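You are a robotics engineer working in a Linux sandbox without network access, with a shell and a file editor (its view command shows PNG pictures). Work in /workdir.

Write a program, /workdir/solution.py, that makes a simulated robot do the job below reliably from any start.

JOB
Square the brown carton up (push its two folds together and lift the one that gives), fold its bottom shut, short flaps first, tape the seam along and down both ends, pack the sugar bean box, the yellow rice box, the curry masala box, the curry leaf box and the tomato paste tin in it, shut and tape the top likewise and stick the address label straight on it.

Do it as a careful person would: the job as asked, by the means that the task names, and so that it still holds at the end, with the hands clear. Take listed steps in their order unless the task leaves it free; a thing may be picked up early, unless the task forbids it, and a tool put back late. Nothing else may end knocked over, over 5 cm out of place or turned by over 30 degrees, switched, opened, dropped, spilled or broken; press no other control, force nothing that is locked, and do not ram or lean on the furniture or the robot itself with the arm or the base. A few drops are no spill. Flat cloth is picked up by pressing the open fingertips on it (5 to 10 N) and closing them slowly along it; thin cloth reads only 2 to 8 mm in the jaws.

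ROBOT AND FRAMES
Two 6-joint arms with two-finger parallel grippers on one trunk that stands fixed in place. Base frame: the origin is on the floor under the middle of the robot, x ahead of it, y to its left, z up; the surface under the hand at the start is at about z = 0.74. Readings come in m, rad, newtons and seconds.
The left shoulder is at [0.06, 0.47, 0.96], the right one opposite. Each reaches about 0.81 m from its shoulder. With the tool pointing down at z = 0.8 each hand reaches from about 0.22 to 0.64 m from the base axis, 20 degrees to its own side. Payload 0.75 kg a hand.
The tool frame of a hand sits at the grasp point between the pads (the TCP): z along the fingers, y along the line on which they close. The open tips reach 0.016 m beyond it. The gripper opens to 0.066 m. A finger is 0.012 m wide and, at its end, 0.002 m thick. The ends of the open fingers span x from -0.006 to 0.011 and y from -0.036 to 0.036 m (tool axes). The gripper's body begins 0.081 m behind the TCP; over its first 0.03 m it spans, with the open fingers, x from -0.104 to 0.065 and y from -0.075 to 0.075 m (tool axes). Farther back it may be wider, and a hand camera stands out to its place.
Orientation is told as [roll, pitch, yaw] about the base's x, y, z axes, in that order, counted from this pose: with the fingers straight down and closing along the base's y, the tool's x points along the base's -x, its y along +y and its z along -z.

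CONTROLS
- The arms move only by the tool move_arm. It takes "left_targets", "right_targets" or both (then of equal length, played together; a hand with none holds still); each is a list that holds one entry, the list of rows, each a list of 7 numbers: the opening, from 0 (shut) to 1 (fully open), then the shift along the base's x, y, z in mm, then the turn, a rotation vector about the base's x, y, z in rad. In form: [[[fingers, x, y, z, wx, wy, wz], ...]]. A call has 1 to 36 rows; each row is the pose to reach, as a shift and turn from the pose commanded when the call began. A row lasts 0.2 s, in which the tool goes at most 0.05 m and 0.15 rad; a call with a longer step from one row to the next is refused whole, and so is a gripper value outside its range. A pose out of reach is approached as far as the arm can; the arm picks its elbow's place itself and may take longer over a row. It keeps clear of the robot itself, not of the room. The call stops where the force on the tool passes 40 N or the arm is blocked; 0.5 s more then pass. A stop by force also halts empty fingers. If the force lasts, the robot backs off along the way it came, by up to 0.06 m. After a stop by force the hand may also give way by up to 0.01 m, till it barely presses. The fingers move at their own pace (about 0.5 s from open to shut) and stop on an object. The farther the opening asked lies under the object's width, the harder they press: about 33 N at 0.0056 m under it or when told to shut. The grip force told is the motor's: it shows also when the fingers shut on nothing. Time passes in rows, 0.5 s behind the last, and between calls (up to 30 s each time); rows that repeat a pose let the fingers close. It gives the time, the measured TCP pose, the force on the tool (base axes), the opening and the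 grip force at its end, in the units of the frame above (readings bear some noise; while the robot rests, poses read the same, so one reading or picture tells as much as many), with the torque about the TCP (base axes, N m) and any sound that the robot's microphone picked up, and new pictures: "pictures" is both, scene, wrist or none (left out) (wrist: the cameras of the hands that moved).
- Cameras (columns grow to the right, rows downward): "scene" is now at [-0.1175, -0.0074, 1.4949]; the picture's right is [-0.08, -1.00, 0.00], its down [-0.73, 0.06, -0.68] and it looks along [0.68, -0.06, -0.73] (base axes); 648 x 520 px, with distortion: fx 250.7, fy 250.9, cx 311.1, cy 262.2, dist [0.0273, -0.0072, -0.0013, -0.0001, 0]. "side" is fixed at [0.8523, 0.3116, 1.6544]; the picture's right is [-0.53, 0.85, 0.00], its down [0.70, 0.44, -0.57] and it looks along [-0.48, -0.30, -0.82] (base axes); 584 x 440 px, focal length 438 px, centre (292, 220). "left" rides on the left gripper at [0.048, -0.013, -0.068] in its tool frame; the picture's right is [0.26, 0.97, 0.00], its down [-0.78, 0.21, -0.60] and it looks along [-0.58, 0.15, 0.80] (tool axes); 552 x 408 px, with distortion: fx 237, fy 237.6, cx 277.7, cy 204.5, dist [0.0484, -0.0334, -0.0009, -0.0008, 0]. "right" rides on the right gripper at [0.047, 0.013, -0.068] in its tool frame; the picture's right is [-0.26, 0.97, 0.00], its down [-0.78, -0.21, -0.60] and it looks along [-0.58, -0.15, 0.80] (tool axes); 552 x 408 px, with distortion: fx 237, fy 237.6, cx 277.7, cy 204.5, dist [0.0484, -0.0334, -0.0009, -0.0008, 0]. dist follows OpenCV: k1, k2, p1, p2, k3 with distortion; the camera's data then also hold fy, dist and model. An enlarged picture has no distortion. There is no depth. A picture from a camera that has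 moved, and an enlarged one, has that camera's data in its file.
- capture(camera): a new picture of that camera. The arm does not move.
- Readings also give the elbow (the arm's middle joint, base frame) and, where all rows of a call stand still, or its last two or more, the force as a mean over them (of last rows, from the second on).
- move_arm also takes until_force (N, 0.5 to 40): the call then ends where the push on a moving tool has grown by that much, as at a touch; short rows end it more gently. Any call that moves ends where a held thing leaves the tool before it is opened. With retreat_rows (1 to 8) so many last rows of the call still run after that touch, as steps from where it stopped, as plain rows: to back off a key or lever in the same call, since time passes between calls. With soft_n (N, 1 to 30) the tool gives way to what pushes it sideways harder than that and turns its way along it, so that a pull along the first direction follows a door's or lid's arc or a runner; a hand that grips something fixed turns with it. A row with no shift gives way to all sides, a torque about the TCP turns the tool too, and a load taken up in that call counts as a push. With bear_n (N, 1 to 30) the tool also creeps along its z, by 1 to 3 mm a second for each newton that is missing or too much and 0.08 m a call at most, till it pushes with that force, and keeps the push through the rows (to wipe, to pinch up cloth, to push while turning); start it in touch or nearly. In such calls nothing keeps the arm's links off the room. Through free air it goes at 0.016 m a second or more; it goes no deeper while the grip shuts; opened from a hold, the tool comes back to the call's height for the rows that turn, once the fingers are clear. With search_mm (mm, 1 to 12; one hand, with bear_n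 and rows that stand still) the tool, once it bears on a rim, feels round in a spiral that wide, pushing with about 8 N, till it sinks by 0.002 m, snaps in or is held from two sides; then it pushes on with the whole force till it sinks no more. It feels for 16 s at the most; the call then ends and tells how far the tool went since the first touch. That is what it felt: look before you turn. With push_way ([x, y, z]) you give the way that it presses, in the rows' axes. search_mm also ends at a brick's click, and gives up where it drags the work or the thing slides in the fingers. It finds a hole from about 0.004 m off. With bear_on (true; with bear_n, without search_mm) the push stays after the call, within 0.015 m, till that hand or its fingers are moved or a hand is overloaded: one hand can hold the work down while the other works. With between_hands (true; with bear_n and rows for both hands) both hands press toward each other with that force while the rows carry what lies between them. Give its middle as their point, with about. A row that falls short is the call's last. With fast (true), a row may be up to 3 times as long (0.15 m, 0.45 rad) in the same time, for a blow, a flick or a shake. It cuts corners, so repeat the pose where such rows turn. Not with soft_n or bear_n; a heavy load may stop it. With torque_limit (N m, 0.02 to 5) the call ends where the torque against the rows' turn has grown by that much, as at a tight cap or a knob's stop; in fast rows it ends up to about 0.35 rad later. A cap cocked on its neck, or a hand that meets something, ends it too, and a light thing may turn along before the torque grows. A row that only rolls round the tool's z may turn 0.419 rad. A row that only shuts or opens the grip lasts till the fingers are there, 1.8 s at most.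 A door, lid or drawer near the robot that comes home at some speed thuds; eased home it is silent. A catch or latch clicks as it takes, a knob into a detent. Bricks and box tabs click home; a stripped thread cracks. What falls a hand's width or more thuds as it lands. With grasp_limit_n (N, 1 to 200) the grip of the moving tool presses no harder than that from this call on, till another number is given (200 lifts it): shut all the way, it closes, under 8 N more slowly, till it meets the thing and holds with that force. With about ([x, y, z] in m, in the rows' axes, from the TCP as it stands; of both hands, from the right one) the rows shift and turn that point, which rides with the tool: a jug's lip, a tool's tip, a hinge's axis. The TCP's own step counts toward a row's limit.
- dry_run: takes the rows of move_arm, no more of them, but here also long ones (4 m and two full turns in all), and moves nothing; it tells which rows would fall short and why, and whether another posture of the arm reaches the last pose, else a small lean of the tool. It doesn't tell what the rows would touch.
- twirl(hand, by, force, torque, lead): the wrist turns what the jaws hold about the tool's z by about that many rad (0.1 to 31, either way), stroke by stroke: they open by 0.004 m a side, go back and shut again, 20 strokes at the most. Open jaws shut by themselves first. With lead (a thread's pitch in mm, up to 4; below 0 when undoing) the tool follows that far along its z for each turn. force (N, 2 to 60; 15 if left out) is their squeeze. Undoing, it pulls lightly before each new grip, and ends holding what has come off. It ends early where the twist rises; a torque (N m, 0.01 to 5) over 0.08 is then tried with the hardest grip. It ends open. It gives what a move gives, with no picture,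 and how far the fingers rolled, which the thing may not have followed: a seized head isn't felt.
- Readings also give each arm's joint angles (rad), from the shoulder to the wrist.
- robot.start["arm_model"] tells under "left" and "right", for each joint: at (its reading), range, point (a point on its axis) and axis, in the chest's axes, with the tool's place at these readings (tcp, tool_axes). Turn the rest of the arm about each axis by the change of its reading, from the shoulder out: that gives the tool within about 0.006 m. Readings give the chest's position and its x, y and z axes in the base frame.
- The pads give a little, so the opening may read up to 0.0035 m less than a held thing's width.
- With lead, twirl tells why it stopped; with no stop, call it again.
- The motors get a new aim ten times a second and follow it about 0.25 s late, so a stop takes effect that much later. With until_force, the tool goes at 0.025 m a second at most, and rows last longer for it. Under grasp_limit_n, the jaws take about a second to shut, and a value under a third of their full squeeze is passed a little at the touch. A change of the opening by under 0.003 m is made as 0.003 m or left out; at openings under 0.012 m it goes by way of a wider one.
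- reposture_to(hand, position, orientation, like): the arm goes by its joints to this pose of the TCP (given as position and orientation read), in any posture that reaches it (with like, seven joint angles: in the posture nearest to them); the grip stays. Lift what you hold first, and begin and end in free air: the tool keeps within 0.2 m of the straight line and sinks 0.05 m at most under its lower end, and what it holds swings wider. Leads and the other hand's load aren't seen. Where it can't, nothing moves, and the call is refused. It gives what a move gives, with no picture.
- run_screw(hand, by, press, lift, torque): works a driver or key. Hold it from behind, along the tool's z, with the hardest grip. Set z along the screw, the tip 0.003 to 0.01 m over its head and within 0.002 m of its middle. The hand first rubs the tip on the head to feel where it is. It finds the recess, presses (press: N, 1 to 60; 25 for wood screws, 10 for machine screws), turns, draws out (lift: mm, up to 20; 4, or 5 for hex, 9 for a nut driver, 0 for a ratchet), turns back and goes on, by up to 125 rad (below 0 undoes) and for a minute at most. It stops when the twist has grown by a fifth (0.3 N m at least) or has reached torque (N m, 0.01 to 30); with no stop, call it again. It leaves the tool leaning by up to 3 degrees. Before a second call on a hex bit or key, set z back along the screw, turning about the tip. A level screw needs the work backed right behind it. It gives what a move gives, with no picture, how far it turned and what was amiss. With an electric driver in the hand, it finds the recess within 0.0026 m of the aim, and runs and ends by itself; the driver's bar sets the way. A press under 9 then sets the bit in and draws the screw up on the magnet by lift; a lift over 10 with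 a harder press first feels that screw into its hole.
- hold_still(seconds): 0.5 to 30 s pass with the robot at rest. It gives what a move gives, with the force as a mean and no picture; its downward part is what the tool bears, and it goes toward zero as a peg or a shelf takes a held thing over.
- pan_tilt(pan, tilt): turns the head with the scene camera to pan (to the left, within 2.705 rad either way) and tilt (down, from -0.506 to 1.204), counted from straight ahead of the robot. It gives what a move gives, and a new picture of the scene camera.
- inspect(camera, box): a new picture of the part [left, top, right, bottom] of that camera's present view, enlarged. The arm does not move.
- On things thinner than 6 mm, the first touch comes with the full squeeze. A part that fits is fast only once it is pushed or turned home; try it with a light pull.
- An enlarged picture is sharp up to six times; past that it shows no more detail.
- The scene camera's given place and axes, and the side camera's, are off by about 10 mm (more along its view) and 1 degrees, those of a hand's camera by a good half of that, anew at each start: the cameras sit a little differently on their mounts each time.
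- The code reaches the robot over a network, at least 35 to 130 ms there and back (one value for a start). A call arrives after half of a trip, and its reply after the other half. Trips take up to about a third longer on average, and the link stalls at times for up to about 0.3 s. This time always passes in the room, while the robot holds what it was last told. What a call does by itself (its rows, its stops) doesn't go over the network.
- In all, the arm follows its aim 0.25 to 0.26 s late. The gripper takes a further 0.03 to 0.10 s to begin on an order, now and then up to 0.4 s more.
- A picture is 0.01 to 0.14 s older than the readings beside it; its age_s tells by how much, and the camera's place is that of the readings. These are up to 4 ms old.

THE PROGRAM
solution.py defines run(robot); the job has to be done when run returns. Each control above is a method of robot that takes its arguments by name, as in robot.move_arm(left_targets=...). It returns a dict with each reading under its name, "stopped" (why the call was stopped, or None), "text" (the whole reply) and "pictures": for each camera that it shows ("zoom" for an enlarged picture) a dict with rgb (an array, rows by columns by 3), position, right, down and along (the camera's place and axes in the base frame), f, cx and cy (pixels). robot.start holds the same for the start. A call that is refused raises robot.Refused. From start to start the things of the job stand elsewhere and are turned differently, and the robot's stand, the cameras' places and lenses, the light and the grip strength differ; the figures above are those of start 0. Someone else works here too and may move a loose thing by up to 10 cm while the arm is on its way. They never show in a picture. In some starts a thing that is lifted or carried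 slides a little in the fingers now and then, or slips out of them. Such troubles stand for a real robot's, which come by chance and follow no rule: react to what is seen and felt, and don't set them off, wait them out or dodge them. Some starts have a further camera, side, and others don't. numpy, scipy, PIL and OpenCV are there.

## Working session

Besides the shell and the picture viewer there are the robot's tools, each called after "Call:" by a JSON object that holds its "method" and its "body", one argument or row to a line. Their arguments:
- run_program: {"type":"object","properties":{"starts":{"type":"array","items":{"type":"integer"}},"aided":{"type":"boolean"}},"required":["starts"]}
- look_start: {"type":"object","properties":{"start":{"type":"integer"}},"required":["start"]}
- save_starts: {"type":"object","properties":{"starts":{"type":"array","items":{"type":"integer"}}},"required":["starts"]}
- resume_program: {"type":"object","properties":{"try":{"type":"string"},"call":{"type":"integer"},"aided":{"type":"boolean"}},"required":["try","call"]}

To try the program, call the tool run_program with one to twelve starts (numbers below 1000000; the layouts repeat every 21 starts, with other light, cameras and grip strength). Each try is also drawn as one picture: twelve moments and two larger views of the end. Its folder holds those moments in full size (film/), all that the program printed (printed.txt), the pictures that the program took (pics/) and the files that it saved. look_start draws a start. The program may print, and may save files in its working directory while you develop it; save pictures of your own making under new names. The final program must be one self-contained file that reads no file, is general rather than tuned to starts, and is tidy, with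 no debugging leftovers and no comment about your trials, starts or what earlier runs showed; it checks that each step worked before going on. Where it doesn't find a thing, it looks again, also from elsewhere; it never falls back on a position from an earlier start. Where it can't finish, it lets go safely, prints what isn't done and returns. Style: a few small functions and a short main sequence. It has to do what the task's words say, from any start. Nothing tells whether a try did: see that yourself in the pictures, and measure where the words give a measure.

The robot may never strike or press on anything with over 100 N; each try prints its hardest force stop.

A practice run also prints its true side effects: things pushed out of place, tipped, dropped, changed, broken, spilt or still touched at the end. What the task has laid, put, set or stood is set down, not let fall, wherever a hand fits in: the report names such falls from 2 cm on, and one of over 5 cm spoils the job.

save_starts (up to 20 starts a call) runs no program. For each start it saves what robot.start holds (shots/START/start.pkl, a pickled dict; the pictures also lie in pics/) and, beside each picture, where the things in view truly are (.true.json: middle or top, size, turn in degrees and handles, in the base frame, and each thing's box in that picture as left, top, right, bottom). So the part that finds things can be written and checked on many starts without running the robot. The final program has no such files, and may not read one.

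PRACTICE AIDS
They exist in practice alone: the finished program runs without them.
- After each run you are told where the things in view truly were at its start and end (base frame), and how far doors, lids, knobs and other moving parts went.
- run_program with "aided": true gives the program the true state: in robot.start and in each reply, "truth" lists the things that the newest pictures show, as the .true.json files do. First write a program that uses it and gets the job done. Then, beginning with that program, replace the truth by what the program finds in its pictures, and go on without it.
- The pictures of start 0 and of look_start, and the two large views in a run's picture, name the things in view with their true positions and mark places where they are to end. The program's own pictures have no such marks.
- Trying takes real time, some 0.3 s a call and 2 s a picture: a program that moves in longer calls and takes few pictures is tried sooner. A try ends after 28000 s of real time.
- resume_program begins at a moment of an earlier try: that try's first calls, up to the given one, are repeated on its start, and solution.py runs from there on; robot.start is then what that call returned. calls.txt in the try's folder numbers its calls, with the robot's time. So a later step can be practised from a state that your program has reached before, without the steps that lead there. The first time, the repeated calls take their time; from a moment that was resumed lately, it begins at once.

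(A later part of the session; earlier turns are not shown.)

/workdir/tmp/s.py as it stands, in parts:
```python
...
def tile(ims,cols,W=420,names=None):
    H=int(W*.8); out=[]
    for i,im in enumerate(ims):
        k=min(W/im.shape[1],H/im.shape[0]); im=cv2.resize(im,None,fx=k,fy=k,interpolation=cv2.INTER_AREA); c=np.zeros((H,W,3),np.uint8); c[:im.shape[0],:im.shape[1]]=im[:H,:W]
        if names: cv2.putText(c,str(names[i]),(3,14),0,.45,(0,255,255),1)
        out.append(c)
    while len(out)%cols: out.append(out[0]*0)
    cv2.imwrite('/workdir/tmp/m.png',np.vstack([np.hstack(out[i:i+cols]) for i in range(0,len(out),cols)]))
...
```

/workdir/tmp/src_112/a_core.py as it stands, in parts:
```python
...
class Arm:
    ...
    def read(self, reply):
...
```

Call:
{"method": "run_program", "body": {
  "starts": [136,137,138,139,140,141,142,143,144,145,146,147]
}}

```text
start 136: the program ran to its end; ended at 1181 s after 692 calls; force stops 0; side effects: none; picture: runs/120_start136/film.png
truly, at the start (base frame, m): brown carton middle [0.336, 0.034, 0.742], turned -99.0 degrees; sugar bean box middle [0.259, 0.241, 0.761], turned 100.0 degrees; brown carton inside top [0.292, 0.041, 0.828], turned -99.0 degrees; yellow rice box middle [0.412, 0.359, 0.761], turned 23.0 degrees; curry masala box middle [0.549, 0.122, 0.755], turned -90.0 degrees; curry leaf box middle [0.425, 0.263, 0.754], turned 8.0 degrees; tomato paste tin middle [0.266, -0.374, 0.759], turned -97.0 degrees; address label middle [0.546, 0.312, 0.815], turned -83.0 degrees; brown carton front bottom flap middle [0.243, 0.049, 0.742], turned to 0.0 degrees (shut 90.0, open 0.0); brown carton left wall middle [0.341, 0.069, 0.749], turned to 2.0 degrees (shut 90.0, open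 0.0); brown carton left bottom flap middle [0.252, 0.083, 0.749], turned to 0.0 degrees (shut 90.0, open 0.0); brown carton back wall middle [0.309, -0.133, 0.752], turned to 178.0 degrees (shut 90.0, open 0.0); brown carton back bottom flap middle [0.216, -0.118, 0.752], turned to 0.0 degrees (shut 90.0, open 0.0); label feeder middle [0.572, 0.315, 0.777], turned -83.0 degrees; brown carton front top flap middle [0.428, 0.019, 0.742], turned to 0.0 degrees (shut 90.0, open 0.0); brown carton left top flap middle [0.43, 0.055, 0.749], turned to 0.0 degrees (shut 90.0, open 0.0)
truly, at the end (base frame, m): brown carton middle [0.355, -0.113, 0.792], turned 157.0 degrees; sugar bean box middle [0.32, -0.005, 0.768], turned 66.0 degrees; brown carton inside top [0.389, -0.033, 0.748], turned 157.0 degrees; yellow rice box middle [0.39, -0.035, 0.764], turned 67.0 degrees; curry masala box middle [0.314, -0.007, 0.804], turned -111.0 degrees; curry leaf box middle [0.388, -0.006, 0.799], turned 68.0 degrees; tomato paste tin middle [0.362, -0.069, 0.804], turned -32.0 degrees; address label middle [0.4, 0.011, 0.845], turned -113.0 degrees; red tape gun middle [0.451, -0.353, 0.769], turned 19.0 degrees; label feeder middle [0.572, 0.315, 0.777], turned -83.0 degrees; brown carton front top flap middle [0.372, -0.073, 0.843], turned to 89.9 degrees (shut 90.0, open 0.0); brown carton left top flap middle [0.459, -0.064, 0.839], turned to 90.0 degrees (shut 90.0, open 0.0)
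truly, parts that move: brown carton front bottom flap turns from 90 (shut) to 0 (open) degrees: 0 at the start, 0 to 90.3 on the way, 90 at the end; brown carton left wall turns from 90 (shut) to 0 (open) degrees: 2 at the start, 2 to 94.8 on the way, 88.6 at the end; brown carton left bottom flap turns from 90 (shut) to 0 (open) degrees: 0 at the start, -1 to 150.3 on the way, 89.7 at the end; brown carton back wall turns from 90 (shut) to 0 (open) degrees: 178 at the start, 45 to 178 on the way, 91.4 at the end; brown carton back bottom flap turns from 90 (shut) to 0 (open) degrees: 0 at the start, 0 to 90.3 on the way, 90 at the end; brown carton front top flap turns from 90 (shut) to 0 (open) degrees: 0 at the start, -63.9 to 90.3 on the way, 89.9 at the end; brown carton left top flap turns from 90 (shut) to 0 (open) degrees: 0 at the start, 0 to 143.4 on the way, 90 at the end; brown carton right wall turns from 90 (shut) to 0 (open) degrees: 2 at the start, 2 to 135 on the way, 88.6 at the end
The carton is packed, taped and labelled.

start 137: the program ran to its end; ended at 1281 s after 703 calls; force stops 1, the hardest at 57 N; side effects: none; picture: runs/120_start137/film.png
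truly, at the start (base frame, m): brown carton middle [0.376, 0.075, 0.742], turned -90.0 degrees; sugar bean box middle [0.261, 0.299, 0.761], turned -174.0 degrees; brown carton inside top [0.331, 0.075, 0.828], turned -90.0 degrees; yellow rice box middle [0.339, 0.416, 0.761], turned -121.0 degrees; curry masala box middle [0.463, 0.358, 0.755], turned 91.0 degrees; curry leaf box middle [0.564, 0.127, 0.754], turned -107.0 degrees; tomato paste tin middle [0.271, -0.285, 0.759], turned -90.0 degrees; address label middle [0.591, 0.3, 0.815], turned -90.0 degrees; brown carton back wall middle [0.376, -0.095, 0.752], turned to 178.0 degrees (shut 90.0, open 0.0); brown carton back bottom flap middle [0.282, -0.095, 0.752], turned to 0.0 degrees (shut 90.0, open 0.0); brown carton back top flap middle [0.47, -0.095, 0.752], turned to 0.0 degrees (shut 90.0, open 0.0); brown carton front bottom flap middle [0.282, 0.075, 0.742], turned to 0.0 degrees (shut 90.0, open 0.0); brown carton left wall middle [0.376, 0.11, 0.749], turned to 2.0 degrees (shut 90.0, open 0.0); brown carton left bottom flap middle [0.286, 0.11, 0.749], turned to 0.0 degrees (shut 90.0, open 0.0); brown carton front top flap middle [0.47, 0.075, 0.742], turned to 0.0 degrees (shut 90.0, open 0.0); brown carton left top flap middle [0.466, 0.11, 0.749], turned to 0.0 degrees (shut 90.0, open 0.0)
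truly, at the end (base frame, m): brown carton middle [0.427, 0.004, 0.792], turned -144.0 degrees; brown carton inside top [0.376, 0.075, 0.748], turned -144.0 degrees; yellow rice box middle [0.415, 0.107, 0.768], turned -55.0 degrees; curry masala box middle [0.32, 0.032, 0.762], turned -55.0 degrees; curry leaf box middle [0.353, 0.09, 0.813], turned 125.0 degrees; tomato paste tin middle [0.403, 0.03, 0.818], turned 34.0 degrees; address label middle [0.591, 0.3, 0.815], turned -90.0 degrees; red tape gun middle [0.417, -0.335, 0.769], turned 9.0 degrees; brown carton back top flap middle [0.324, 0.146, 0.886], turned to -1.8 degrees (shut 90.0, open 0.0); brown carton left top flap middle [0.441, 0.122, 0.85], turned to 74.9 degrees (shut 90.0, open 0.0); brown carton back wall middle [0.325, 0.145, 0.792], turned to 90.0 degrees (shut 90.0, open 0.0); brown carton left wall middle [0.474, 0.147, 0.792], turned to 90.0 degrees (shut 90.0, open 0.0); label feeder middle [0.617, 0.3, 0.777], turned -90.0 degrees; brown carton back bottom flap middle [0.35, 0.11, 0.742], turned to 90.0 degrees (shut 90.0, open 0.0); brown carton left bottom flap middle [0.439, 0.121, 0.745], turned to 89.7 degrees (shut 90.0, open 0.0); brown carton right top flap middle [0.312, 0.028, 0.849], turned to 76.9 degrees (shut 90.0, open 0.0)
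truly, parts that move: brown carton back wall turns from 90 (shut) to 0 (open) degrees: 178 at the start, 45 to 178 on the way, 90 at the end; brown carton back bottom flap turns from 90 (shut) to 0 (open) degrees: 0 at the start, -1.5 to 90.3 on the way, 90 at the end; brown carton back top flap turns from 90 (shut) to 0 (open) degrees: 0 at the start, -63.1 to 8.9 on the way, -1.8 at the end; brown carton front bottom flap turns from 90 (shut) to 0 (open) degrees: 0 at the start, -1.5 to 90.1 on the way, 90 at the end; brown carton left wall turns from 90 (shut) to 0 (open) degrees: 2 at the start, 2 to 135 on the way, 90 at the end; brown carton left bottom flap turns from 90 (shut) to 0 (open) degrees: 0 at the start, -3 to 151.8 on the way, 89.7 at the end; brown carton front top flap turns from 90 (shut) to 0 (open) degrees: 0 at the start, -63.1 to 10 on the way, -0.6 at the end; brown carton left top flap turns from 90 (shut) to 0 (open) degrees: 0 at the start, -11.6 to 124.9 on the way, 74.9 at the end
Stopped: stopped in row 11 (right hand): the arm was blocked (hand on something outside); the commanded pose is now the measured one. Not done: taping the top, sticking the label on, putting the tape gun back

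start 138: the program ran to its end; ended at 971 s after 551 calls; force stops 0; side effects: none; picture: runs/120_start138/film.png
truly, at the start (base frame, m): brown carton middle [0.384, 0.025, 0.742], turned -75.0 degrees; sugar bean box middle [0.33, 0.243, 0.761], turned -27.0 degrees; brown carton inside top [0.341, 0.014, 0.828], turned -75.0 degrees; yellow rice box middle [0.536, 0.292, 0.761], turned 116.0 degrees; curry masala box middle [0.584, 0.138, 0.755], turned 106.0 degrees; curry leaf box middle [0.411, 0.381, 0.754], turned 128.0 degrees; tomato paste tin middle [0.317, -0.329, 0.759], turned -52.0 degrees; address label middle [0.648, 0.272, 0.815], turned -79.0 degrees; brown carton front bottom flap middle [0.293, 0.001, 0.742], turned to 0.0 degrees (shut 90.0, open 0.0); brown carton left bottom flap middle [0.288, 0.036, 0.749], turned to 0.0 degrees (shut 90.0, open 0.0); brown carton back bottom flap middle [0.337, -0.163, 0.752], turned to 0.0 degrees (shut 90.0, open 0.0); brown carton left wall middle [0.375, 0.059, 0.749], turned to 2.0 degrees (shut 90.0, open 0.0); brown carton back wall middle [0.428, -0.139, 0.752], turned to 178.0 degrees (shut 90.0, open 0.0); brown carton right bottom flap middle [0.35, -0.196, 0.745], turned to -0.0 degrees (shut 90.0, open 0.0); brown carton right wall middle [0.437, -0.173, 0.745], turned to 2.0 degrees (shut 90.0, open 0.0); brown carton left top flap middle [0.461, 0.082, 0.749], turned to 0.0 degrees (shut 90.0, open 0.0)
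truly, at the end (base frame, m): brown carton middle [0.357, -0.114, 0.792], turned 159.0 degrees; sugar bean box middle [0.323, -0.01, 0.768], turned -111.0 degrees; brown carton inside top [0.388, -0.033, 0.748], turned 159.0 degrees; yellow rice box middle [0.386, -0.05, 0.764], turned 70.0 degrees; curry masala box middle [0.315, -0.011, 0.804], turned 69.0 degrees; curry leaf box middle [0.391, -0.004, 0.799], turned -110.0 degrees; tomato paste tin middle [0.364, -0.072, 0.804], turned 16.0 degrees; address label middle [0.398, 0.009, 0.845], turned -111.0 degrees; red tape gun middle [0.447, -0.385, 0.769], turned 21.0 degrees; brown carton front top flap middle [0.372, -0.074, 0.843], turned to 90.1 degrees (shut 90.0, open 0.0); brown carton left top flap middle [0.458, -0.062, 0.839], turned to 90.5 degrees (shut 90.0, open 0.0)
truly, parts that move: brown carton front bottom flap turns from 90 (shut) to 0 (open) degrees: 0 at the start, 0 to 90.1 on the way, 90 at the end; brown carton left bottom flap turns from 90 (shut) to 0 (open) degrees: 0 at the start, -2.6 to 151.2 on the way, 89.7 at the end; brown carton back bottom flap turns from 90 (shut) to 0 (open) degrees: 0 at the start, 0 to 90.3 on the way, 90 at the end; brown carton left wall turns from 90 (shut) to 0 (open) degrees: 2 at the start, 2 to 93.2 on the way, 87.8 at the end; brown carton back wall turns from 90 (shut) to 0 (open) degrees: 178 at the start, 45 to 178 on the way, 92.2 at the end; brown carton right bottom flap turns from 90 (shut) to 0 (open) degrees: -0 at the start, -2.1 to 152.5 on the way, 89.7 at the end; brown carton right wall turns from 90 (shut) to 0 (open) degrees: 2 at the start, 2 to 135 on the way, 87.8 at the end; brown carton left top flap turns from 90 (shut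) to 0 (open) degrees: 0 at the start, 0 to 149.7 on the way, 90.5 at the end
The carton is packed, taped and labelled.

start 139: the program ran to its end; ended at 1005 s after 569 calls; force stops 0; side effects: none; picture: runs/120_start139/film.png
truly, at the start (base frame, m): brown carton middle [0.379, -0.044, 0.742], turned -91.0 degrees; sugar bean box middle [0.49, 0.284, 0.761], turned 83.0 degrees; brown carton inside top [0.335, -0.043, 0.828], turned -91.0 degrees; yellow rice box middle [0.336, 0.194, 0.761], turned 5.0 degrees; curry masala box middle [0.58, 0.117, 0.755], turned 121.0 degrees; curry leaf box middle [0.6, -0.086, 0.754], turned 79.0 degrees; tomato paste tin middle [0.289, -0.435, 0.759], turned 74.0 degrees; address label middle [0.697, 0.195, 0.815], turned -67.0 degrees; brown carton back wall middle [0.377, -0.214, 0.752], turned to 178.0 degrees (shut 90.0, open 0.0); brown carton back bottom flap middle [0.283, -0.212, 0.752], turned to 0.0 degrees (shut 90.0, open 0.0); brown carton front bottom flap middle [0.285, -0.042, 0.742], turned to 0.0 degrees (shut 90.0, open 0.0); brown carton left wall middle [0.38, -0.009, 0.749], turned to 2.0 degrees (shut 90.0, open 0.0); brown carton left bottom flap middle [0.29, -0.007, 0.749], turned to 0.0 degrees (shut 90.0, open 0.0); brown carton back top flap middle [0.47, -0.215, 0.752], turned to 0.0 degrees (shut 90.0, open 0.0); brown carton front top flap middle [0.473, -0.045, 0.742], turned to 0.0 degrees (shut 90.0, open 0.0); brown carton left top flap middle [0.47, -0.01, 0.749], turned to 0.0 degrees (shut 90.0, open 0.0)
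truly, at the end (base frame, m): brown carton middle [0.362, -0.119, 0.792], turned 158.0 degrees; sugar bean box middle [0.323, -0.022, 0.768], turned 71.0 degrees; brown carton inside top [0.394, -0.039, 0.748], turned 158.0 degrees; yellow rice box middle [0.389, -0.05, 0.764], turned 67.0 degrees; curry masala box middle [0.32, -0.02, 0.804], turned 69.0 degrees; curry leaf box middle [0.396, -0.007, 0.799], turned 70.0 degrees; tomato paste tin middle [0.368, -0.08, 0.804], turned 143.0 degrees; address label middle [0.404, 0.003, 0.845], turned -112.0 degrees; red tape gun middle [0.504, -0.41, 0.769], turned 25.0 degrees; brown carton front top flap middle [0.378, -0.079, 0.843], turned to 89.9 degrees (shut 90.0, open 0.0); brown carton left top flap middle [0.464, -0.069, 0.839], turned to 90.0 degrees (shut 90.0, open 0.0)
truly, parts that move: brown carton back wall turns from 90 (shut) to 0 (open) degrees: 178 at the start, 45 to 178 on the way, 92.2 at the end; brown carton back bottom flap turns from 90 (shut) to 0 (open) degrees: 0 at the start, 0 to 90.3 on the way, 90 at the end; brown carton front bottom flap turns from 90 (shut) to 0 (open) degrees: 0 at the start, 0 to 90.3 on the way, 90 at the end; brown carton left wall turns from 90 (shut) to 0 (open) degrees: 2 at the start, 2 to 135 on the way, 87.8 at the end; brown carton left bottom flap turns from 90 (shut) to 0 (open) degrees: 0 at the start, -0.7 to 152.9 on the way, 89.7 at the end; brown carton back top flap turns from 90 (shut) to 0 (open) degrees: 0 at the start, -62.9 to 90.3 on the way, 90.3 at the end; brown carton front top flap turns from 90 (shut) to 0 (open) degrees: 0 at the start, -62.2 to 90.3 on the way, 89.9 at the end; brown carton left top flap turns from 90 (shut) to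 0 (open) degrees: 0 at the start, 0 to 148.1 on the way, 90 at the end
The carton is packed, taped and labelled.

start 140: the program ran to its end; ended at 1065 s after 590 calls; force stops 0; side effects: none; picture: runs/120_start140/film.png
truly, at the start (base frame, m): brown carton middle [0.426, 0.108, 0.742], turned -92.0 degrees; sugar bean box middle [0.353, 0.316, 0.761], turned 13.0 degrees; brown carton inside top [0.381, 0.109, 0.828], turned -92.0 degrees; yellow rice box middle [0.361, 0.446, 0.761], turned 88.0 degrees; curry masala box middle [0.631, 0.117, 0.755], turned -144.0 degrees; curry leaf box middle [0.463, 0.393, 0.754], turned 88.0 degrees; tomato paste tin middle [0.258, -0.256, 0.759], turned -29.0 degrees; address label middle [0.563, 0.413, 0.815], turned -73.0 degrees; brown carton back bottom flap middle [0.328, -0.059, 0.752], turned to 0.0 degrees (shut 90.0, open 0.0); brown carton front bottom flap middle [0.332, 0.11, 0.742], turned to 0.0 degrees (shut 90.0, open 0.0); brown carton right bottom flap middle [0.33, -0.095, 0.745], turned to -0.0 degrees (shut 90.0, open 0.0); brown carton left bottom flap middle [0.337, 0.145, 0.749], turned to 0.0 degrees (shut 90.0, open 0.0); brown carton back wall middle [0.421, -0.062, 0.752], turned to 178.0 degrees (shut 90.0, open 0.0); brown carton left wall middle [0.427, 0.143, 0.749], turned to 2.0 degrees (shut 90.0, open 0.0); brown carton back top flap middle [0.515, -0.064, 0.752], turned to 0.0 degrees (shut 90.0, open 0.0); brown carton front top flap middle [0.52, 0.105, 0.742], turned to 0.0 degrees (shut 90.0, open 0.0)
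truly, at the end (base frame, m): brown carton middle [0.356, -0.112, 0.792], turned 160.0 degrees; sugar bean box middle [0.313, -0.01, 0.768], turned 75.0 degrees; brown carton inside top [0.386, -0.031, 0.748], turned 160.0 degrees; yellow rice box middle [0.388, -0.032, 0.764], turned 70.0 degrees; curry leaf box middle [0.388, -0.004, 0.799], turned 72.0 degrees; tomato paste tin middle [0.358, -0.072, 0.804], turned 43.0 degrees; address label middle [0.395, 0.012, 0.845], turned -110.0 degrees; red tape gun middle [0.523, -0.307, 0.769], turned 16.0 degrees; label feeder middle [0.588, 0.42, 0.777], turned -73.0 degrees; brown carton front top flap middle [0.371, -0.072, 0.843], turned to 89.8 degrees (shut 90.0, open 0.0); brown carton left top flap middle [0.457, -0.058, 0.838], turned to 91.3 degrees (shut 90.0, open 0.0)
truly, parts that move: brown carton back bottom flap turns from 90 (shut) to 0 (open) degrees: 0 at the start, -0.8 to 90.4 on the way, 90 at the end; brown carton front bottom flap turns from 90 (shut) to 0 (open) degrees: 0 at the start, -0.1 to 90.3 on the way, 90 at the end; brown carton right bottom flap turns from 90 (shut) to 0 (open) degrees: -0 at the start, -1.4 to 155.6 on the way, 89.7 at the end; brown carton left bottom flap turns from 90 (shut) to 0 (open) degrees: 0 at the start, -0.6 to 152.7 on the way, 89.7 at the end; brown carton back wall turns from 90 (shut) to 0 (open) degrees: 178 at the start, 45 to 178 on the way, 92.2 at the end; brown carton left wall turns from 90 (shut) to 0 (open) degrees: 2 at the start, 2 to 135 on the way, 87.8 at the end; brown carton back top flap turns from 90 (shut) to 0 (open) degrees: 0 at the start, -62.8 to 90.3 on the way, 90.3 at the end; brown carton front top flap turns from 90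 (shut) to 0 (open) degrees: 0 at the start, -63.6 to 90.3 on the way, 89.8 at the end
The carton is packed, taped and labelled.

start 141: the program ran to its end; ended at 1222 s after 693 calls; force stops 0; side effects: none; picture: runs/120_start141/film.png
truly, at the start (base frame, m): sugar bean box middle [0.371, 0.172, 0.761], turned 0.0 degrees; brown carton inside top [0.455, -0.044, 0.828], turned -83.0 degrees; yellow rice box middle [0.377, 0.255, 0.761], turned 5.0 degrees; curry masala box middle [0.526, 0.137, 0.755], turned 1.0 degrees; curry leaf box middle [0.51, 0.327, 0.754], turned 44.0 degrees; tomato paste tin middle [0.352, -0.362, 0.759], turned -66.0 degrees; address label middle [0.7, 0.152, 0.815], turned -80.0 degrees; brown carton left bottom flap middle [0.406, -0.015, 0.749], turned to 0.0 degrees (shut 90.0, open 0.0); brown carton front bottom flap middle [0.406, -0.05, 0.742], turned to 0.0 degrees (shut 90.0, open 0.0); brown carton back bottom flap middle [0.427, -0.219, 0.752], turned to 0.0 degrees (shut 90.0, open 0.0); brown carton left wall middle [0.495, -0.004, 0.749], turned to 2.0 degrees (shut 90.0, open 0.0); brown carton right bottom flap middle [0.435, -0.253, 0.745], turned to -0.0 degrees (shut 90.0, open 0.0); brown carton back wall middle [0.52, -0.208, 0.752], turned to 178.0 degrees (shut 90.0, open 0.0); brown carton left top flap middle [0.585, 0.007, 0.749], turned to 0.0 degrees (shut 90.0, open 0.0); brown carton right wall middle [0.524, -0.243, 0.745], turned to 2.0 degrees (shut 90.0, open 0.0); brown carton front top flap middle [0.593, -0.028, 0.742], turned to 0.0 degrees (shut 90.0, open 0.0)
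truly, at the end (base frame, m): brown carton middle [0.361, -0.115, 0.792], turned 158.0 degrees; sugar bean box middle [0.322, -0.011, 0.768], turned 71.0 degrees; brown carton inside top [0.393, -0.035, 0.748], turned 158.0 degrees; yellow rice box middle [0.392, -0.039, 0.764], turned 69.0 degrees; curry masala box middle [0.317, -0.01, 0.804], turned 73.0 degrees; curry leaf box middle [0.393, -0.007, 0.799], turned -110.0 degrees; tomato paste tin middle [0.365, -0.077, 0.804], turned 3.0 degrees; address label middle [0.399, 0.008, 0.845], turned -111.0 degrees; red tape gun middle [0.581, -0.409, 0.769], turned 9.0 degrees; brown carton front top flap middle [0.377, -0.075, 0.843], turned to 89.9 degrees (shut 90.0, open 0.0); brown carton left top flap middle [0.463, -0.064, 0.839], turned to 90.0 degrees (shut 90.0, open 0.0)
truly, parts that move: brown carton left bottom flap turns from 90 (shut) to 0 (open) degrees: 0 at the start, 0 to 148.6 on the way, 89.7 at the end; brown carton front bottom flap turns from 90 (shut) to 0 (open) degrees: 0 at the start, -1.5 to 90.2 on the way, 90 at the end; brown carton back bottom flap turns from 90 (shut) to 0 (open) degrees: 0 at the start, -1.5 to 90.3 on the way, 90 at the end; brown carton left wall turns from 90 (shut) to 0 (open) degrees: 2 at the start, 2 to 135 on the way, 87.9 at the end; brown carton right bottom flap turns from 90 (shut) to 0 (open) degrees: -0 at the start, -1.8 to 151.2 on the way, 89.7 at the end; brown carton back wall turns from 90 (shut) to 0 (open) degrees: 178 at the start, 45 to 178 on the way, 92.1 at the end; brown carton left top flap turns from 90 (shut) to 0 (open) degrees: 0 at the start, 0 to 146.9 on the way, 90 at the end; brown carton right wall turns from 90 (shut)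 to 0 (open) degrees: 2 at the start, 2 to 135 on the way, 87.9 at the end
The carton is packed, taped and labelled.

start 142: the program ran to its end; ended at 1129 s after 648 calls; force stops 0; side effects: none; picture: runs/120_start142/film.png
truly, at the start (base frame, m): brown carton middle [0.426, 0.072, 0.742], turned -91.0 degrees; sugar bean box middle [0.374, 0.28, 0.761], turned -72.0 degrees; brown carton inside top [0.381, 0.072, 0.828], turned -91.0 degrees; yellow rice box middle [0.278, 0.45, 0.761], turned 132.0 degrees; curry masala box middle [0.662, 0.176, 0.755], turned 43.0 degrees; curry leaf box middle [0.512, 0.318, 0.754], turned 59.0 degrees; tomato paste tin middle [0.231, -0.127, 0.759], turned 149.0 degrees; address label middle [0.618, 0.316, 0.815], turned -78.0 degrees; brown carton front bottom flap middle [0.332, 0.073, 0.742], turned to 0.0 degrees (shut 90.0, open 0.0); brown carton back bottom flap middle [0.33, -0.097, 0.752], turned to 0.0 degrees (shut 90.0, open 0.0); brown carton left bottom flap middle [0.336, 0.108, 0.749], turned to 0.0 degrees (shut 90.0, open 0.0); brown carton back wall middle [0.424, -0.098, 0.752], turned to 178.0 degrees (shut 90.0, open 0.0); brown carton left wall middle [0.426, 0.107, 0.749], turned to 2.0 degrees (shut 90.0, open 0.0); brown carton front top flap middle [0.52, 0.07, 0.742], turned to 0.0 degrees (shut 90.0, open 0.0); brown carton back top flap middle [0.517, -0.1, 0.752], turned to 0.0 degrees (shut 90.0, open 0.0); brown carton left top flap middle [0.516, 0.106, 0.749], turned to 0.0 degrees (shut 90.0, open 0.0)
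truly, at the end (base frame, m): brown carton middle [0.357, -0.126, 0.792], turned 157.0 degrees; sugar bean box middle [0.315, -0.014, 0.768], turned -110.0 degrees; brown carton inside top [0.39, -0.046, 0.748], turned 157.0 degrees; yellow rice box middle [0.384, -0.045, 0.764], turned 68.0 degrees; curry masala box middle [0.314, -0.031, 0.804], turned -112.0 degrees; curry leaf box middle [0.393, -0.021, 0.799], turned 65.0 degrees; tomato paste tin middle [0.363, -0.087, 0.804], turned -120.0 degrees; address label middle [0.4, -0.004, 0.845], turned -112.0 degrees; red tape gun middle [0.389, -0.342, 0.769], turned 6.0 degrees; brown carton front top flap middle [0.373, -0.086, 0.843], turned to 90.0 degrees (shut 90.0, open 0.0); brown carton left top flap middle [0.459, -0.076, 0.839], turned to 90.0 degrees (shut 90.0, open 0.0); label feeder middle [0.643, 0.321, 0.777], turned -78.0 degrees
truly, parts that move: brown carton front bottom flap turns from 90 (shut) to 0 (open) degrees: 0 at the start, -1 to 90.3 on the way, 90 at the end; brown carton back bottom flap turns from 90 (shut) to 0 (open) degrees: 0 at the start, -1.5 to 90.4 on the way, 90 at the end; brown carton left bottom flap turns from 90 (shut) to 0 (open) degrees: 0 at the start, -1.9 to 148.2 on the way, 89.7 at the end; brown carton back wall turns from 90 (shut) to 0 (open) degrees: 178 at the start, 45 to 178 on the way, 92.2 at the end; brown carton left wall turns from 90 (shut) to 0 (open) degrees: 2 at the start, 2 to 135 on the way, 87.8 at the end; brown carton front top flap turns from 90 (shut) to 0 (open) degrees: 0 at the start, -63.6 to 90.3 on the way, 90 at the end; brown carton back top flap turns from 90 (shut) to 0 (open) degrees: 0 at the start, -62.6 to 90.3 on the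 way, 90.3 at the end; brown carton left top flap turns from 90 (shut) to 0 (open) degrees: 0 at the start, 0 to 148 on the way, 90 at the end
The carton is packed, taped and labelled.

start 143: the program ran to its end; ended at 1029 s after 561 calls; force stops 0; side effects: none; picture: runs/120_start143/film.png
truly, at the start (base frame, m): brown carton middle [0.344, 0.074, 0.742], turned -91.0 degrees; sugar bean box middle [0.3, 0.341, 0.761], turned -34.0 degrees; brown carton inside top [0.299, 0.075, 0.828], turned -91.0 degrees; yellow rice box middle [0.273, 0.48, 0.761], turned -105.0 degrees; curry masala box middle [0.382, 0.482, 0.755], turned -92.0 degrees; curry leaf box middle [0.431, 0.358, 0.754], turned 75.0 degrees; tomato paste tin middle [0.231, -0.248, 0.759], turned 164.0 degrees; address label middle [0.606, 0.322, 0.815], turned -69.0 degrees; brown carton front bottom flap middle [0.25, 0.076, 0.742], turned to 0.0 degrees (shut 90.0, open 0.0); brown carton left bottom flap middle [0.255, 0.111, 0.749], turned to 0.0 degrees (shut 90.0, open 0.0); brown carton left wall middle [0.345, 0.109, 0.749], turned to 2.0 degrees (shut 90.0, open 0.0); brown carton back bottom flap middle [0.247, -0.094, 0.752], turned to 0.0 degrees (shut 90.0, open 0.0); brown carton back wall middle [0.34, -0.096, 0.752], turned to 178.0 degrees (shut 90.0, open 0.0); brown carton front top flap middle [0.438, 0.072, 0.742], turned to 0.0 degrees (shut 90.0, open 0.0); brown carton left top flap middle [0.435, 0.107, 0.749], turned to 0.0 degrees (shut 90.0, open 0.0); brown carton back top flap middle [0.434, -0.098, 0.752], turned to 0.0 degrees (shut 90.0, open 0.0)
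truly, at the end (base frame, m): brown carton middle [0.354, -0.115, 0.792], turned 158.0 degrees; sugar bean box middle [0.32, -0.008, 0.768], turned -108.0 degrees; yellow rice box middle [0.391, -0.038, 0.766], turned -111.0 degrees; curry masala box middle [0.313, -0.007, 0.804], turned -108.0 degrees; curry leaf box middle [0.385, -0.006, 0.8], turned -110.0 degrees; tomato paste tin middle [0.358, -0.076, 0.805], turned -123.0 degrees; address label middle [0.397, 0.006, 0.845], turned -112.0 degrees; red tape gun middle [0.478, -0.275, 0.769], turned 15.0 degrees; brown carton front top flap middle [0.37, -0.075, 0.843], turned to 90.1 degrees (shut 90.0, open 0.0); label feeder middle [0.63, 0.331, 0.777], turned -69.0 degrees; brown carton left top flap middle [0.456, -0.064, 0.839], turned to 90.0 degrees (shut 90.0, open 0.0)
truly, parts that move: brown carton front bottom flap turns from 90 (shut) to 0 (open) degrees: 0 at the start, -1.3 to 90.3 on the way, 90 at the end; brown carton left bottom flap turns from 90 (shut) to 0 (open) degrees: 0 at the start, -2.3 to 149.6 on the way, 89.7 at the end; brown carton left wall turns from 90 (shut) to 0 (open) degrees: 2 at the start, 2 to 135 on the way, 87.8 at the end; brown carton back bottom flap turns from 90 (shut) to 0 (open) degrees: 0 at the start, -1.5 to 90.3 on the way, 90 at the end; brown carton back wall turns from 90 (shut) to 0 (open) degrees: 178 at the start, 45 to 178 on the way, 92.2 at the end; brown carton front top flap turns from 90 (shut) to 0 (open) degrees: 0 at the start, -62.4 to 90.3 on the way, 90.1 at the end; brown carton left top flap turns from 90 (shut) to 0 (open) degrees: 0 at the start, 0 to 149.2 on the way, 90 at the end; brown carton back top flap turns from 90 (shut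) to 0 (open) degrees: 0 at the start, -62.9 to 90.3 on the way, 90.3 at the end
The carton is packed, taped and labelled.

start 144: the program ran to its end; ended at 998 s after 569 calls; force stops 0; side effects: none; picture: runs/120_start144/film.png
truly, at the start (base frame, m): brown carton middle [0.44, 0.067, 0.742], turned -79.0 degrees; sugar bean box middle [0.268, 0.264, 0.761], turned -16.0 degrees; brown carton inside top [0.396, 0.059, 0.828], turned -79.0 degrees; yellow rice box middle [0.427, 0.407, 0.761], turned -84.0 degrees; curry masala box middle [0.433, 0.28, 0.755], turned -14.0 degrees; curry leaf box middle [0.323, 0.384, 0.754], turned 66.0 degrees; tomato paste tin middle [0.246, -0.311, 0.759], turned -86.0 degrees; address label middle [0.666, 0.172, 0.815], turned -82.0 degrees; brown carton front bottom flap middle [0.348, 0.049, 0.742], turned to 0.0 degrees (shut 90.0, open 0.0); brown carton back bottom flap middle [0.381, -0.118, 0.752], turned to 0.0 degrees (shut 90.0, open 0.0); brown carton left bottom flap middle [0.345, 0.084, 0.749], turned to 0.0 degrees (shut 90.0, open 0.0); brown carton right bottom flap middle [0.392, -0.151, 0.745], turned to -0.0 degrees (shut 90.0, open 0.0); brown carton left wall middle [0.433, 0.102, 0.749], turned to 2.0 degrees (shut 90.0, open 0.0); brown carton back wall middle [0.473, -0.099, 0.752], turned to 178.0 degrees (shut 90.0, open 0.0); brown carton left top flap middle [0.521, 0.12, 0.749], turned to 0.0 degrees (shut 90.0, open 0.0); brown carton front top flap middle [0.532, 0.086, 0.742], turned to 0.0 degrees (shut 90.0, open 0.0)
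truly, at the end (base frame, m): brown carton middle [0.36, -0.112, 0.792], turned 158.0 degrees; sugar bean box middle [0.323, -0.006, 0.768], turned -112.0 degrees; brown carton inside top [0.392, -0.032, 0.748], turned 158.0 degrees; yellow rice box middle [0.392, -0.036, 0.764], turned -111.0 degrees; curry masala box middle [0.316, -0.009, 0.804], turned -109.0 degrees; curry leaf box middle [0.391, -0.004, 0.799], turned -111.0 degrees; tomato paste tin middle [0.366, -0.074, 0.804], turned -16.0 degrees; address label middle [0.398, 0.011, 0.845], turned -112.0 degrees; red tape gun middle [0.484, -0.287, 0.769], turned 21.0 degrees; brown carton front top flap middle [0.376, -0.072, 0.843], turned to 89.9 degrees (shut 90.0, open 0.0); brown carton left top flap middle [0.462, -0.061, 0.839], turned to 90.0 degrees (shut 90.0, open 0.0)
truly, parts that move: brown carton front bottom flap turns from 90 (shut) to 0 (open) degrees: 0 at the start, -1.2 to 90.3 on the way, 90 at the end; brown carton back bottom flap turns from 90 (shut) to 0 (open) degrees: 0 at the start, -1.5 to 90.4 on the way, 90 at the end; brown carton left bottom flap turns from 90 (shut) to 0 (open) degrees: 0 at the start, -0.8 to 145.1 on the way, 89.7 at the end; brown carton right bottom flap turns from 90 (shut) to 0 (open) degrees: -0 at the start, -1.2 to 156 on the way, 89.7 at the end; brown carton left wall turns from 90 (shut) to 0 (open) degrees: 2 at the start, 2 to 135 on the way, 87.9 at the end; brown carton back wall turns from 90 (shut) to 0 (open) degrees: 178 at the start, 45 to 178 on the way, 92.1 at the end; brown carton left top flap turns from 90 (shut) to 0 (open) degrees: 0 at the start, 0 to 145.9 on the way, 90 at the end; brown carton front top flap turns from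 90 (shut) to 0 (open) degrees: 0 at the start, -64.3 to 90.3 on the way, 89.9 at the end
The carton is packed, taped and labelled.

start 145: the program ran to its end; ended at 1008 s after 575 calls; force stops 0; side effects: none; picture: runs/120_start145/film.png
truly, at the start (base frame, m): brown carton middle [0.432, 0.092, 0.742], turned -94.0 degrees; sugar bean box middle [0.329, 0.267, 0.761], turned -9.0 degrees; brown carton inside top [0.387, 0.095, 0.828], turned -94.0 degrees; yellow rice box middle [0.358, 0.428, 0.761], turned -88.0 degrees; curry masala box middle [0.663, 0.2, 0.755], turned 85.0 degrees; curry leaf box middle [0.545, 0.343, 0.754], turned 129.0 degrees; tomato paste tin middle [0.309, -0.321, 0.759], turned -117.0 degrees; address label middle [0.646, 0.345, 0.815], turned -92.0 degrees; brown carton back bottom flap middle [0.326, -0.071, 0.752], turned to 0.0 degrees (shut 90.0, open 0.0); brown carton back wall middle [0.42, -0.077, 0.752], turned to 178.0 degrees (shut 90.0, open 0.0); brown carton front bottom flap middle [0.338, 0.099, 0.742], turned to 0.0 degrees (shut 90.0, open 0.0); brown carton left bottom flap middle [0.344, 0.133, 0.749], turned to 0.0 degrees (shut 90.0, open 0.0); brown carton left wall middle [0.434, 0.127, 0.749], turned to 2.0 degrees (shut 90.0, open 0.0); brown carton back top flap middle [0.514, -0.084, 0.752], turned to 0.0 degrees (shut 90.0, open 0.0); brown carton front top flap middle [0.525, 0.086, 0.742], turned to 0.0 degrees (shut 90.0, open 0.0); brown carton left top flap middle [0.524, 0.121, 0.749], turned to 0.0 degrees (shut 90.0, open 0.0)
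truly, at the end (base frame, m): brown carton middle [0.357, -0.115, 0.792], turned 157.0 degrees; sugar bean box middle [0.319, -0.005, 0.768], turned 70.0 degrees; brown carton inside top [0.39, -0.035, 0.748], turned 157.0 degrees; yellow rice box middle [0.388, -0.036, 0.764], turned -113.0 degrees; curry leaf box middle [0.394, -0.009, 0.799], turned -115.0 degrees; tomato paste tin middle [0.361, -0.076, 0.804], turned -48.0 degrees; address label middle [0.4, 0.007, 0.845], turned -113.0 degrees; red tape gun middle [0.487, -0.375, 0.769], turned 34.0 degrees; brown carton front top flap middle [0.373, -0.075, 0.843], turned to 89.9 degrees (shut 90.0, open 0.0); brown carton left top flap middle [0.459, -0.066, 0.838], turned to 90.9 degrees (shut 90.0, open 0.0); label feeder middle [0.672, 0.344, 0.777], turned -92.0 degrees
truly, parts that move: brown carton back bottom flap turns from 90 (shut) to 0 (open) degrees: 0 at the start, -1.5 to 90.3 on the way, 90 at the end; brown carton back wall turns from 90 (shut) to 0 (open) degrees: 178 at the start, 45 to 178 on the way, 92.2 at the end; brown carton front bottom flap turns from 90 (shut) to 0 (open) degrees: 0 at the start, -0.7 to 90 on the way, 90 at the end; brown carton left bottom flap turns from 90 (shut) to 0 (open) degrees: 0 at the start, -0.5 to 142.3 on the way, 89.7 at the end; brown carton left wall turns from 90 (shut) to 0 (open) degrees: 2 at the start, 2 to 135 on the way, 87.8 at the end; brown carton back top flap turns from 90 (shut) to 0 (open) degrees: 0 at the start, -63.5 to 90.3 on the way, 90.3 at the end; brown carton front top flap turns from 90 (shut) to 0 (open) degrees: 0 at the start, -63.9 to 90.3 on the way, 89.9 at the end; brown carton left top flap turns from 90 (shut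) to 0 (open) degrees: 0 at the start, 0 to 150.6 on the way, 90.9 at the end
The carton is packed, taped and labelled.

start 146: the program ran to its end; ended at 1016 s after 579 calls; force stops 0; side effects: none; picture: runs/120_start146/film.png
truly, at the start (base frame, m): brown carton middle [0.365, -0.007, 0.742], turned -83.0 degrees; sugar bean box middle [0.324, 0.228, 0.761], turned 110.0 degrees; brown carton inside top [0.32, -0.012, 0.828], turned -83.0 degrees; yellow rice box middle [0.522, 0.298, 0.761], turned 51.0 degrees; curry masala box middle [0.564, 0.018, 0.755], turned 120.0 degrees; curry leaf box middle [0.356, 0.368, 0.754], turned -154.0 degrees; tomato paste tin middle [0.353, -0.373, 0.759], turned -107.0 degrees; address label middle [0.688, 0.274, 0.815], turned -118.0 degrees; brown carton back wall middle [0.384, -0.176, 0.752], turned to 178.0 degrees (shut 90.0, open 0.0); brown carton back bottom flap middle [0.291, -0.187, 0.752], turned to 0.0 degrees (shut 90.0, open 0.0); brown carton front bottom flap middle [0.271, -0.018, 0.742], turned to 0.0 degrees (shut 90.0, open 0.0); brown carton left wall middle [0.361, 0.028, 0.749], turned to 2.0 degrees (shut 90.0, open 0.0); brown carton left bottom flap middle [0.271, 0.018, 0.749], turned to 0.0 degrees (shut 90.0, open 0.0); brown carton back top flap middle [0.477, -0.165, 0.752], turned to 0.0 degrees (shut 90.0, open 0.0); brown carton front top flap middle [0.458, 0.004, 0.742], turned to 0.0 degrees (shut 90.0, open 0.0); brown carton left top flap middle [0.45, 0.038, 0.749], turned to 0.0 degrees (shut 90.0, open 0.0)
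truly, at the end (base frame, m): brown carton middle [0.358, -0.108, 0.792], turned 158.0 degrees; sugar bean box middle [0.318, -0.002, 0.768], turned 72.0 degrees; brown carton inside top [0.391, -0.027, 0.748], turned 158.0 degrees; yellow rice box middle [0.388, -0.029, 0.764], turned 68.0 degrees; curry masala box middle [0.314, -0.003, 0.804], turned 70.0 degrees; curry leaf box middle [0.39, -0.003, 0.799], turned 70.0 degrees; tomato paste tin middle [0.362, -0.069, 0.804], turned -41.0 degrees; address label middle [0.399, 0.014, 0.845], turned -112.0 degrees; red tape gun middle [0.449, -0.404, 0.769], turned 33.0 degrees; brown carton front top flap middle [0.374, -0.068, 0.843], turned to 90.0 degrees (shut 90.0, open 0.0); brown carton left top flap middle [0.46, -0.057, 0.838], turned to 91.8 degrees (shut 90.0, open 0.0)
truly, parts that move: brown carton back wall turns from 90 (shut) to 0 (open) degrees: 178 at the start, 45 to 178 on the way, 92.2 at the end; brown carton back bottom flap turns from 90 (shut) to 0 (open) degrees: 0 at the start, -1.4 to 90.4 on the way, 90 at the end; brown carton front bottom flap turns from 90 (shut) to 0 (open) degrees: 0 at the start, -1.5 to 90.2 on the way, 90 at the end; brown carton left wall turns from 90 (shut) to 0 (open) degrees: 2 at the start, 2 to 135 on the way, 87.8 at the end; brown carton left bottom flap turns from 90 (shut) to 0 (open) degrees: 0 at the start, -2.4 to 146.4 on the way, 89.7 at the end; brown carton back top flap turns from 90 (shut) to 0 (open) degrees: 0 at the start, -62.2 to 90.3 on the way, 90.3 at the end; brown carton front top flap turns from 90 (shut) to 0 (open) degrees: 0 at the start, -63.9 to 90.3 on the way, 90 at the end; brown carton left top flap turns from 90 (shut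) to 0 (open) degrees: 0 at the start, 0 to 152 on the way, 91.8 at the end
The carton is packed, taped and labelled.

start 147: the program ran to its end; ended at 793 s after 460 calls; force stops 2, the hardest at 52 N; side effects: none; picture: runs/120_start147/film.png
truly, at the start (base frame, m): brown carton middle [0.35, -0.03, 0.742], turned -81.0 degrees; sugar bean box middle [0.329, 0.158, 0.761], turned 20.0 degrees; brown carton inside top [0.306, -0.037, 0.828], turned -81.0 degrees; yellow rice box middle [0.282, 0.334, 0.761], turned -127.0 degrees; curry masala box middle [0.521, 0.071, 0.755], turned 15.0 degrees; curry leaf box middle [0.45, 0.199, 0.754], turned -3.0 degrees; tomato paste tin middle [0.252, -0.398, 0.759], turned -117.0 degrees; address label middle [0.581, 0.266, 0.815], turned -123.0 degrees; brown carton left bottom flap middle [0.255, -0.01, 0.749], turned to 0.0 degrees (shut 90.0, open 0.0); brown carton front bottom flap middle [0.257, -0.045, 0.742], turned to 0.0 degrees (shut 90.0, open 0.0); brown carton left wall middle [0.344, 0.005, 0.749], turned to 2.0 degrees (shut 90.0, open 0.0); brown carton back bottom flap middle [0.285, -0.213, 0.752], turned to 0.0 degrees (shut 90.0, open 0.0); label feeder middle [0.603, 0.251, 0.777], turned -123.0 degrees; brown carton left top flap middle [0.433, 0.02, 0.749], turned to 0.0 degrees (shut 90.0, open 0.0); brown carton back wall middle [0.378, -0.197, 0.752], turned to 178.0 degrees (shut 90.0, open 0.0); brown carton front top flap middle [0.442, -0.014, 0.742], turned to 0.0 degrees (shut 90.0, open 0.0)
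truly, at the end (base frame, m): brown carton middle [0.347, -0.144, 0.876], turned -22.0 degrees; sugar bean box middle [0.379, 0.277, 0.761], turned 20.0 degrees; brown carton inside top [0.379, -0.063, 0.921], turned -22.0 degrees; yellow rice box middle [0.282, 0.334, 0.761], turned -127.0 degrees; curry masala box middle [0.499, 0.357, 0.755], turned -30.0 degrees; curry leaf box middle [0.45, 0.199, 0.754], turned -3.0 degrees; tomato paste tin middle [0.252, -0.398, 0.759], turned -117.0 degrees; address label middle [0.581, 0.266, 0.815], turned -123.0 degrees; red tape gun middle [0.439, -0.39, 0.769], turned 16.0 degrees; brown carton front bottom flap middle [0.363, -0.104, 0.927], turned to 89.8 degrees (shut 90.0, open 0.0); brown carton right bottom flap middle [0.456, -0.093, 0.919], turned to 95.2 degrees (shut 90.0, open 0.0); brown carton front top flap middle [0.347, -0.143, 0.783], turned to 1.6 degrees (shut 90.0, open 0.0); brown carton right wall middle [0.495, -0.111, 0.876], turned to 87.7 degrees (shut 90.0, open 0.0); brown carton left bottom flap middle [0.309, -0.036, 0.922], turned to 91.0 degrees (shut 90.0, open 0.0); brown carton back bottom flap middle [0.402, -0.025, 0.927], turned to 90.4 degrees (shut 90.0, open 0.0); label feeder middle [0.603, 0.251, 0.777], turned -123.0 degrees
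truly, parts that move: brown carton left bottom flap turns from 90 (shut) to 0 (open) degrees: 0 at the start, -2.8 to 141.5 on the way, 91 at the end; brown carton front bottom flap turns from 90 (shut) to 0 (open) degrees: 0 at the start, -1.4 to 90 on the way, 89.8 at the end; brown carton left wall turns from 90 (shut) to 0 (open) degrees: 2 at the start, 2 to 135 on the way, 87.7 at the end; brown carton back bottom flap turns from 90 (shut) to 0 (open) degrees: 0 at the start, -1.4 to 90.4 on the way, 90.4 at the end; brown carton left top flap turns from 90 (shut) to 0 (open) degrees: 0 at the start, 0 to 0 on the way, 0 at the end; brown carton back wall turns from 90 (shut) to 0 (open) degrees: 178 at the start, 45 to 178 on the way, 92.3 at the end; brown carton front top flap turns from 90 (shut) to 0 (open) degrees: 0 at the start, 0 to 3.6 on the way, 1.6 at the end; brown carton back top flap turns from 90 (shut) to 0 (open) degrees: 0 at the start, -7.9 to 1.6 on the way, -7.1 at the end
Stopped: the tape does not run down both ends. Not done: shutting and taping the bottom, clearing the tape gun away, tipping the carton on end, setting it upright, packing the goods, shutting the top, taping the top, sticking the label on, putting the tape gun back
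```

```bash
cd /workdir; cp runs/120_start137/film.png tmp/a.png; python3 mont.py 120_start137 'film/*.png' 5 380; ls runs/120_start137/film; ls runs/120_start147/film
```

```text
/workdir/runs/120_start137 12
00_0s.png
01_46s.png
02_82s.png
03_140s.png
04_202s.png
05_314s.png
06_438s.png
07_637s.png
08_748s.png
09_922s.png
10_1080s.png
11_1281s.png
00_0s.png
01_36s.png
02_58s.png
03_97s.png
04_130s.png
05_190s.png
06_249s.png
07_346s.png
08_429s.png
09_596s.png
10_699s.png
11_793s.png
```

View /workdir/tmp/m.png

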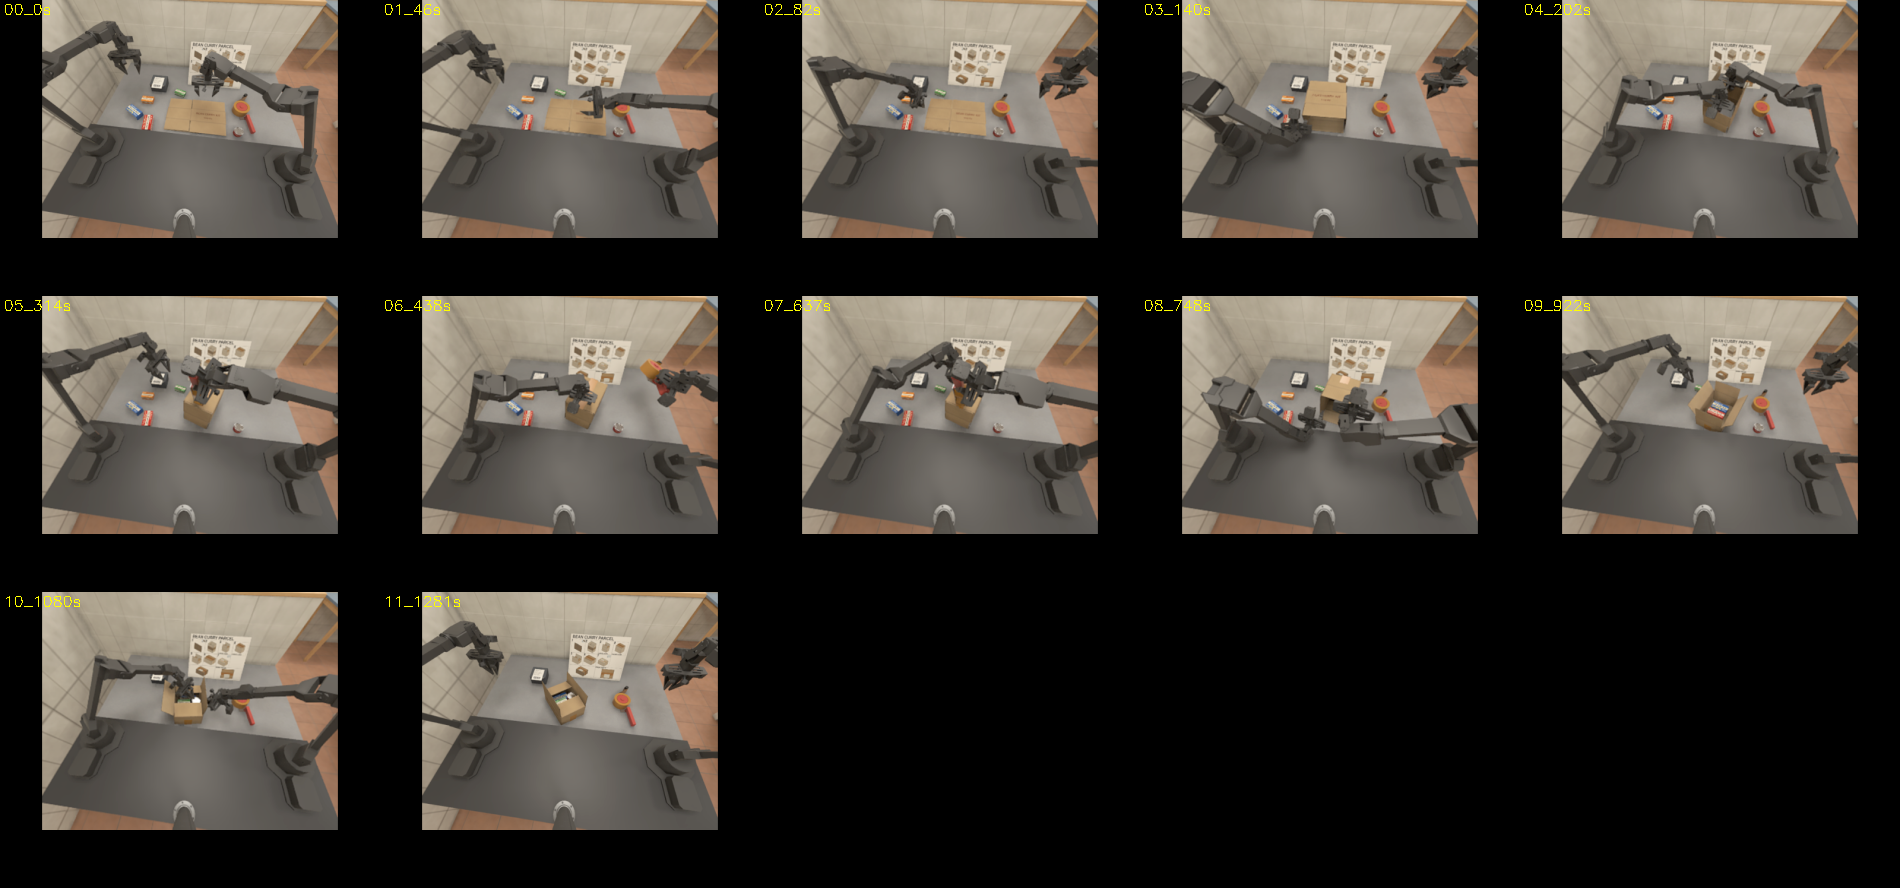

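```bash
cd /workdir; python3 - <<'E'
exec(open('/workdir/tmp/s.py').read())
fs=sorted(glob.glob('runs/120_start137/pics/*.png'))
print([f.split('/')[-1][:-4] for f in fs][-60:])
fs=fs[-40:]
tile([cv2.imread(f) for f in fs],8,240,[f[-13:] for f in fs])
E
```

```text
['214_zoom', '222_zoom', '227_zoom', '280_zoom', '281_zoom', '283_right', '285_zoom', '299_zoom', '305_zoom', '306_zoom', '311_zoom', '318_zoom', '321_zoom', '368_zoom', '369_zoom', '371_right', '373_zoom', '387_zoom', '393_zoom', '394_zoom', '399_zoom', '406_zoom', '411_zoom', '459_zoom', '460_zoom', '462_right', '464_zoom', '465_zoom', '484_zoom', '485_zoom', '507_zoom', '508_zoom', '509_zoom', '514_left', '520_zoom', '521_zoom', '525_left', '542_zoom', '543_zoom', '547_left', '564_zoom', '565_zoom', '569_left', '585_zoom', '586_zoom', '589_left', '592_left', '597_left', '618_zoom', '619_zoom', '623_right', '639_zoom', '672_zoom', '673_zoom', '678_zoom', '684_zoom', '688_zoom', '712_zoom', '727_zoom', '745_zoom']
```

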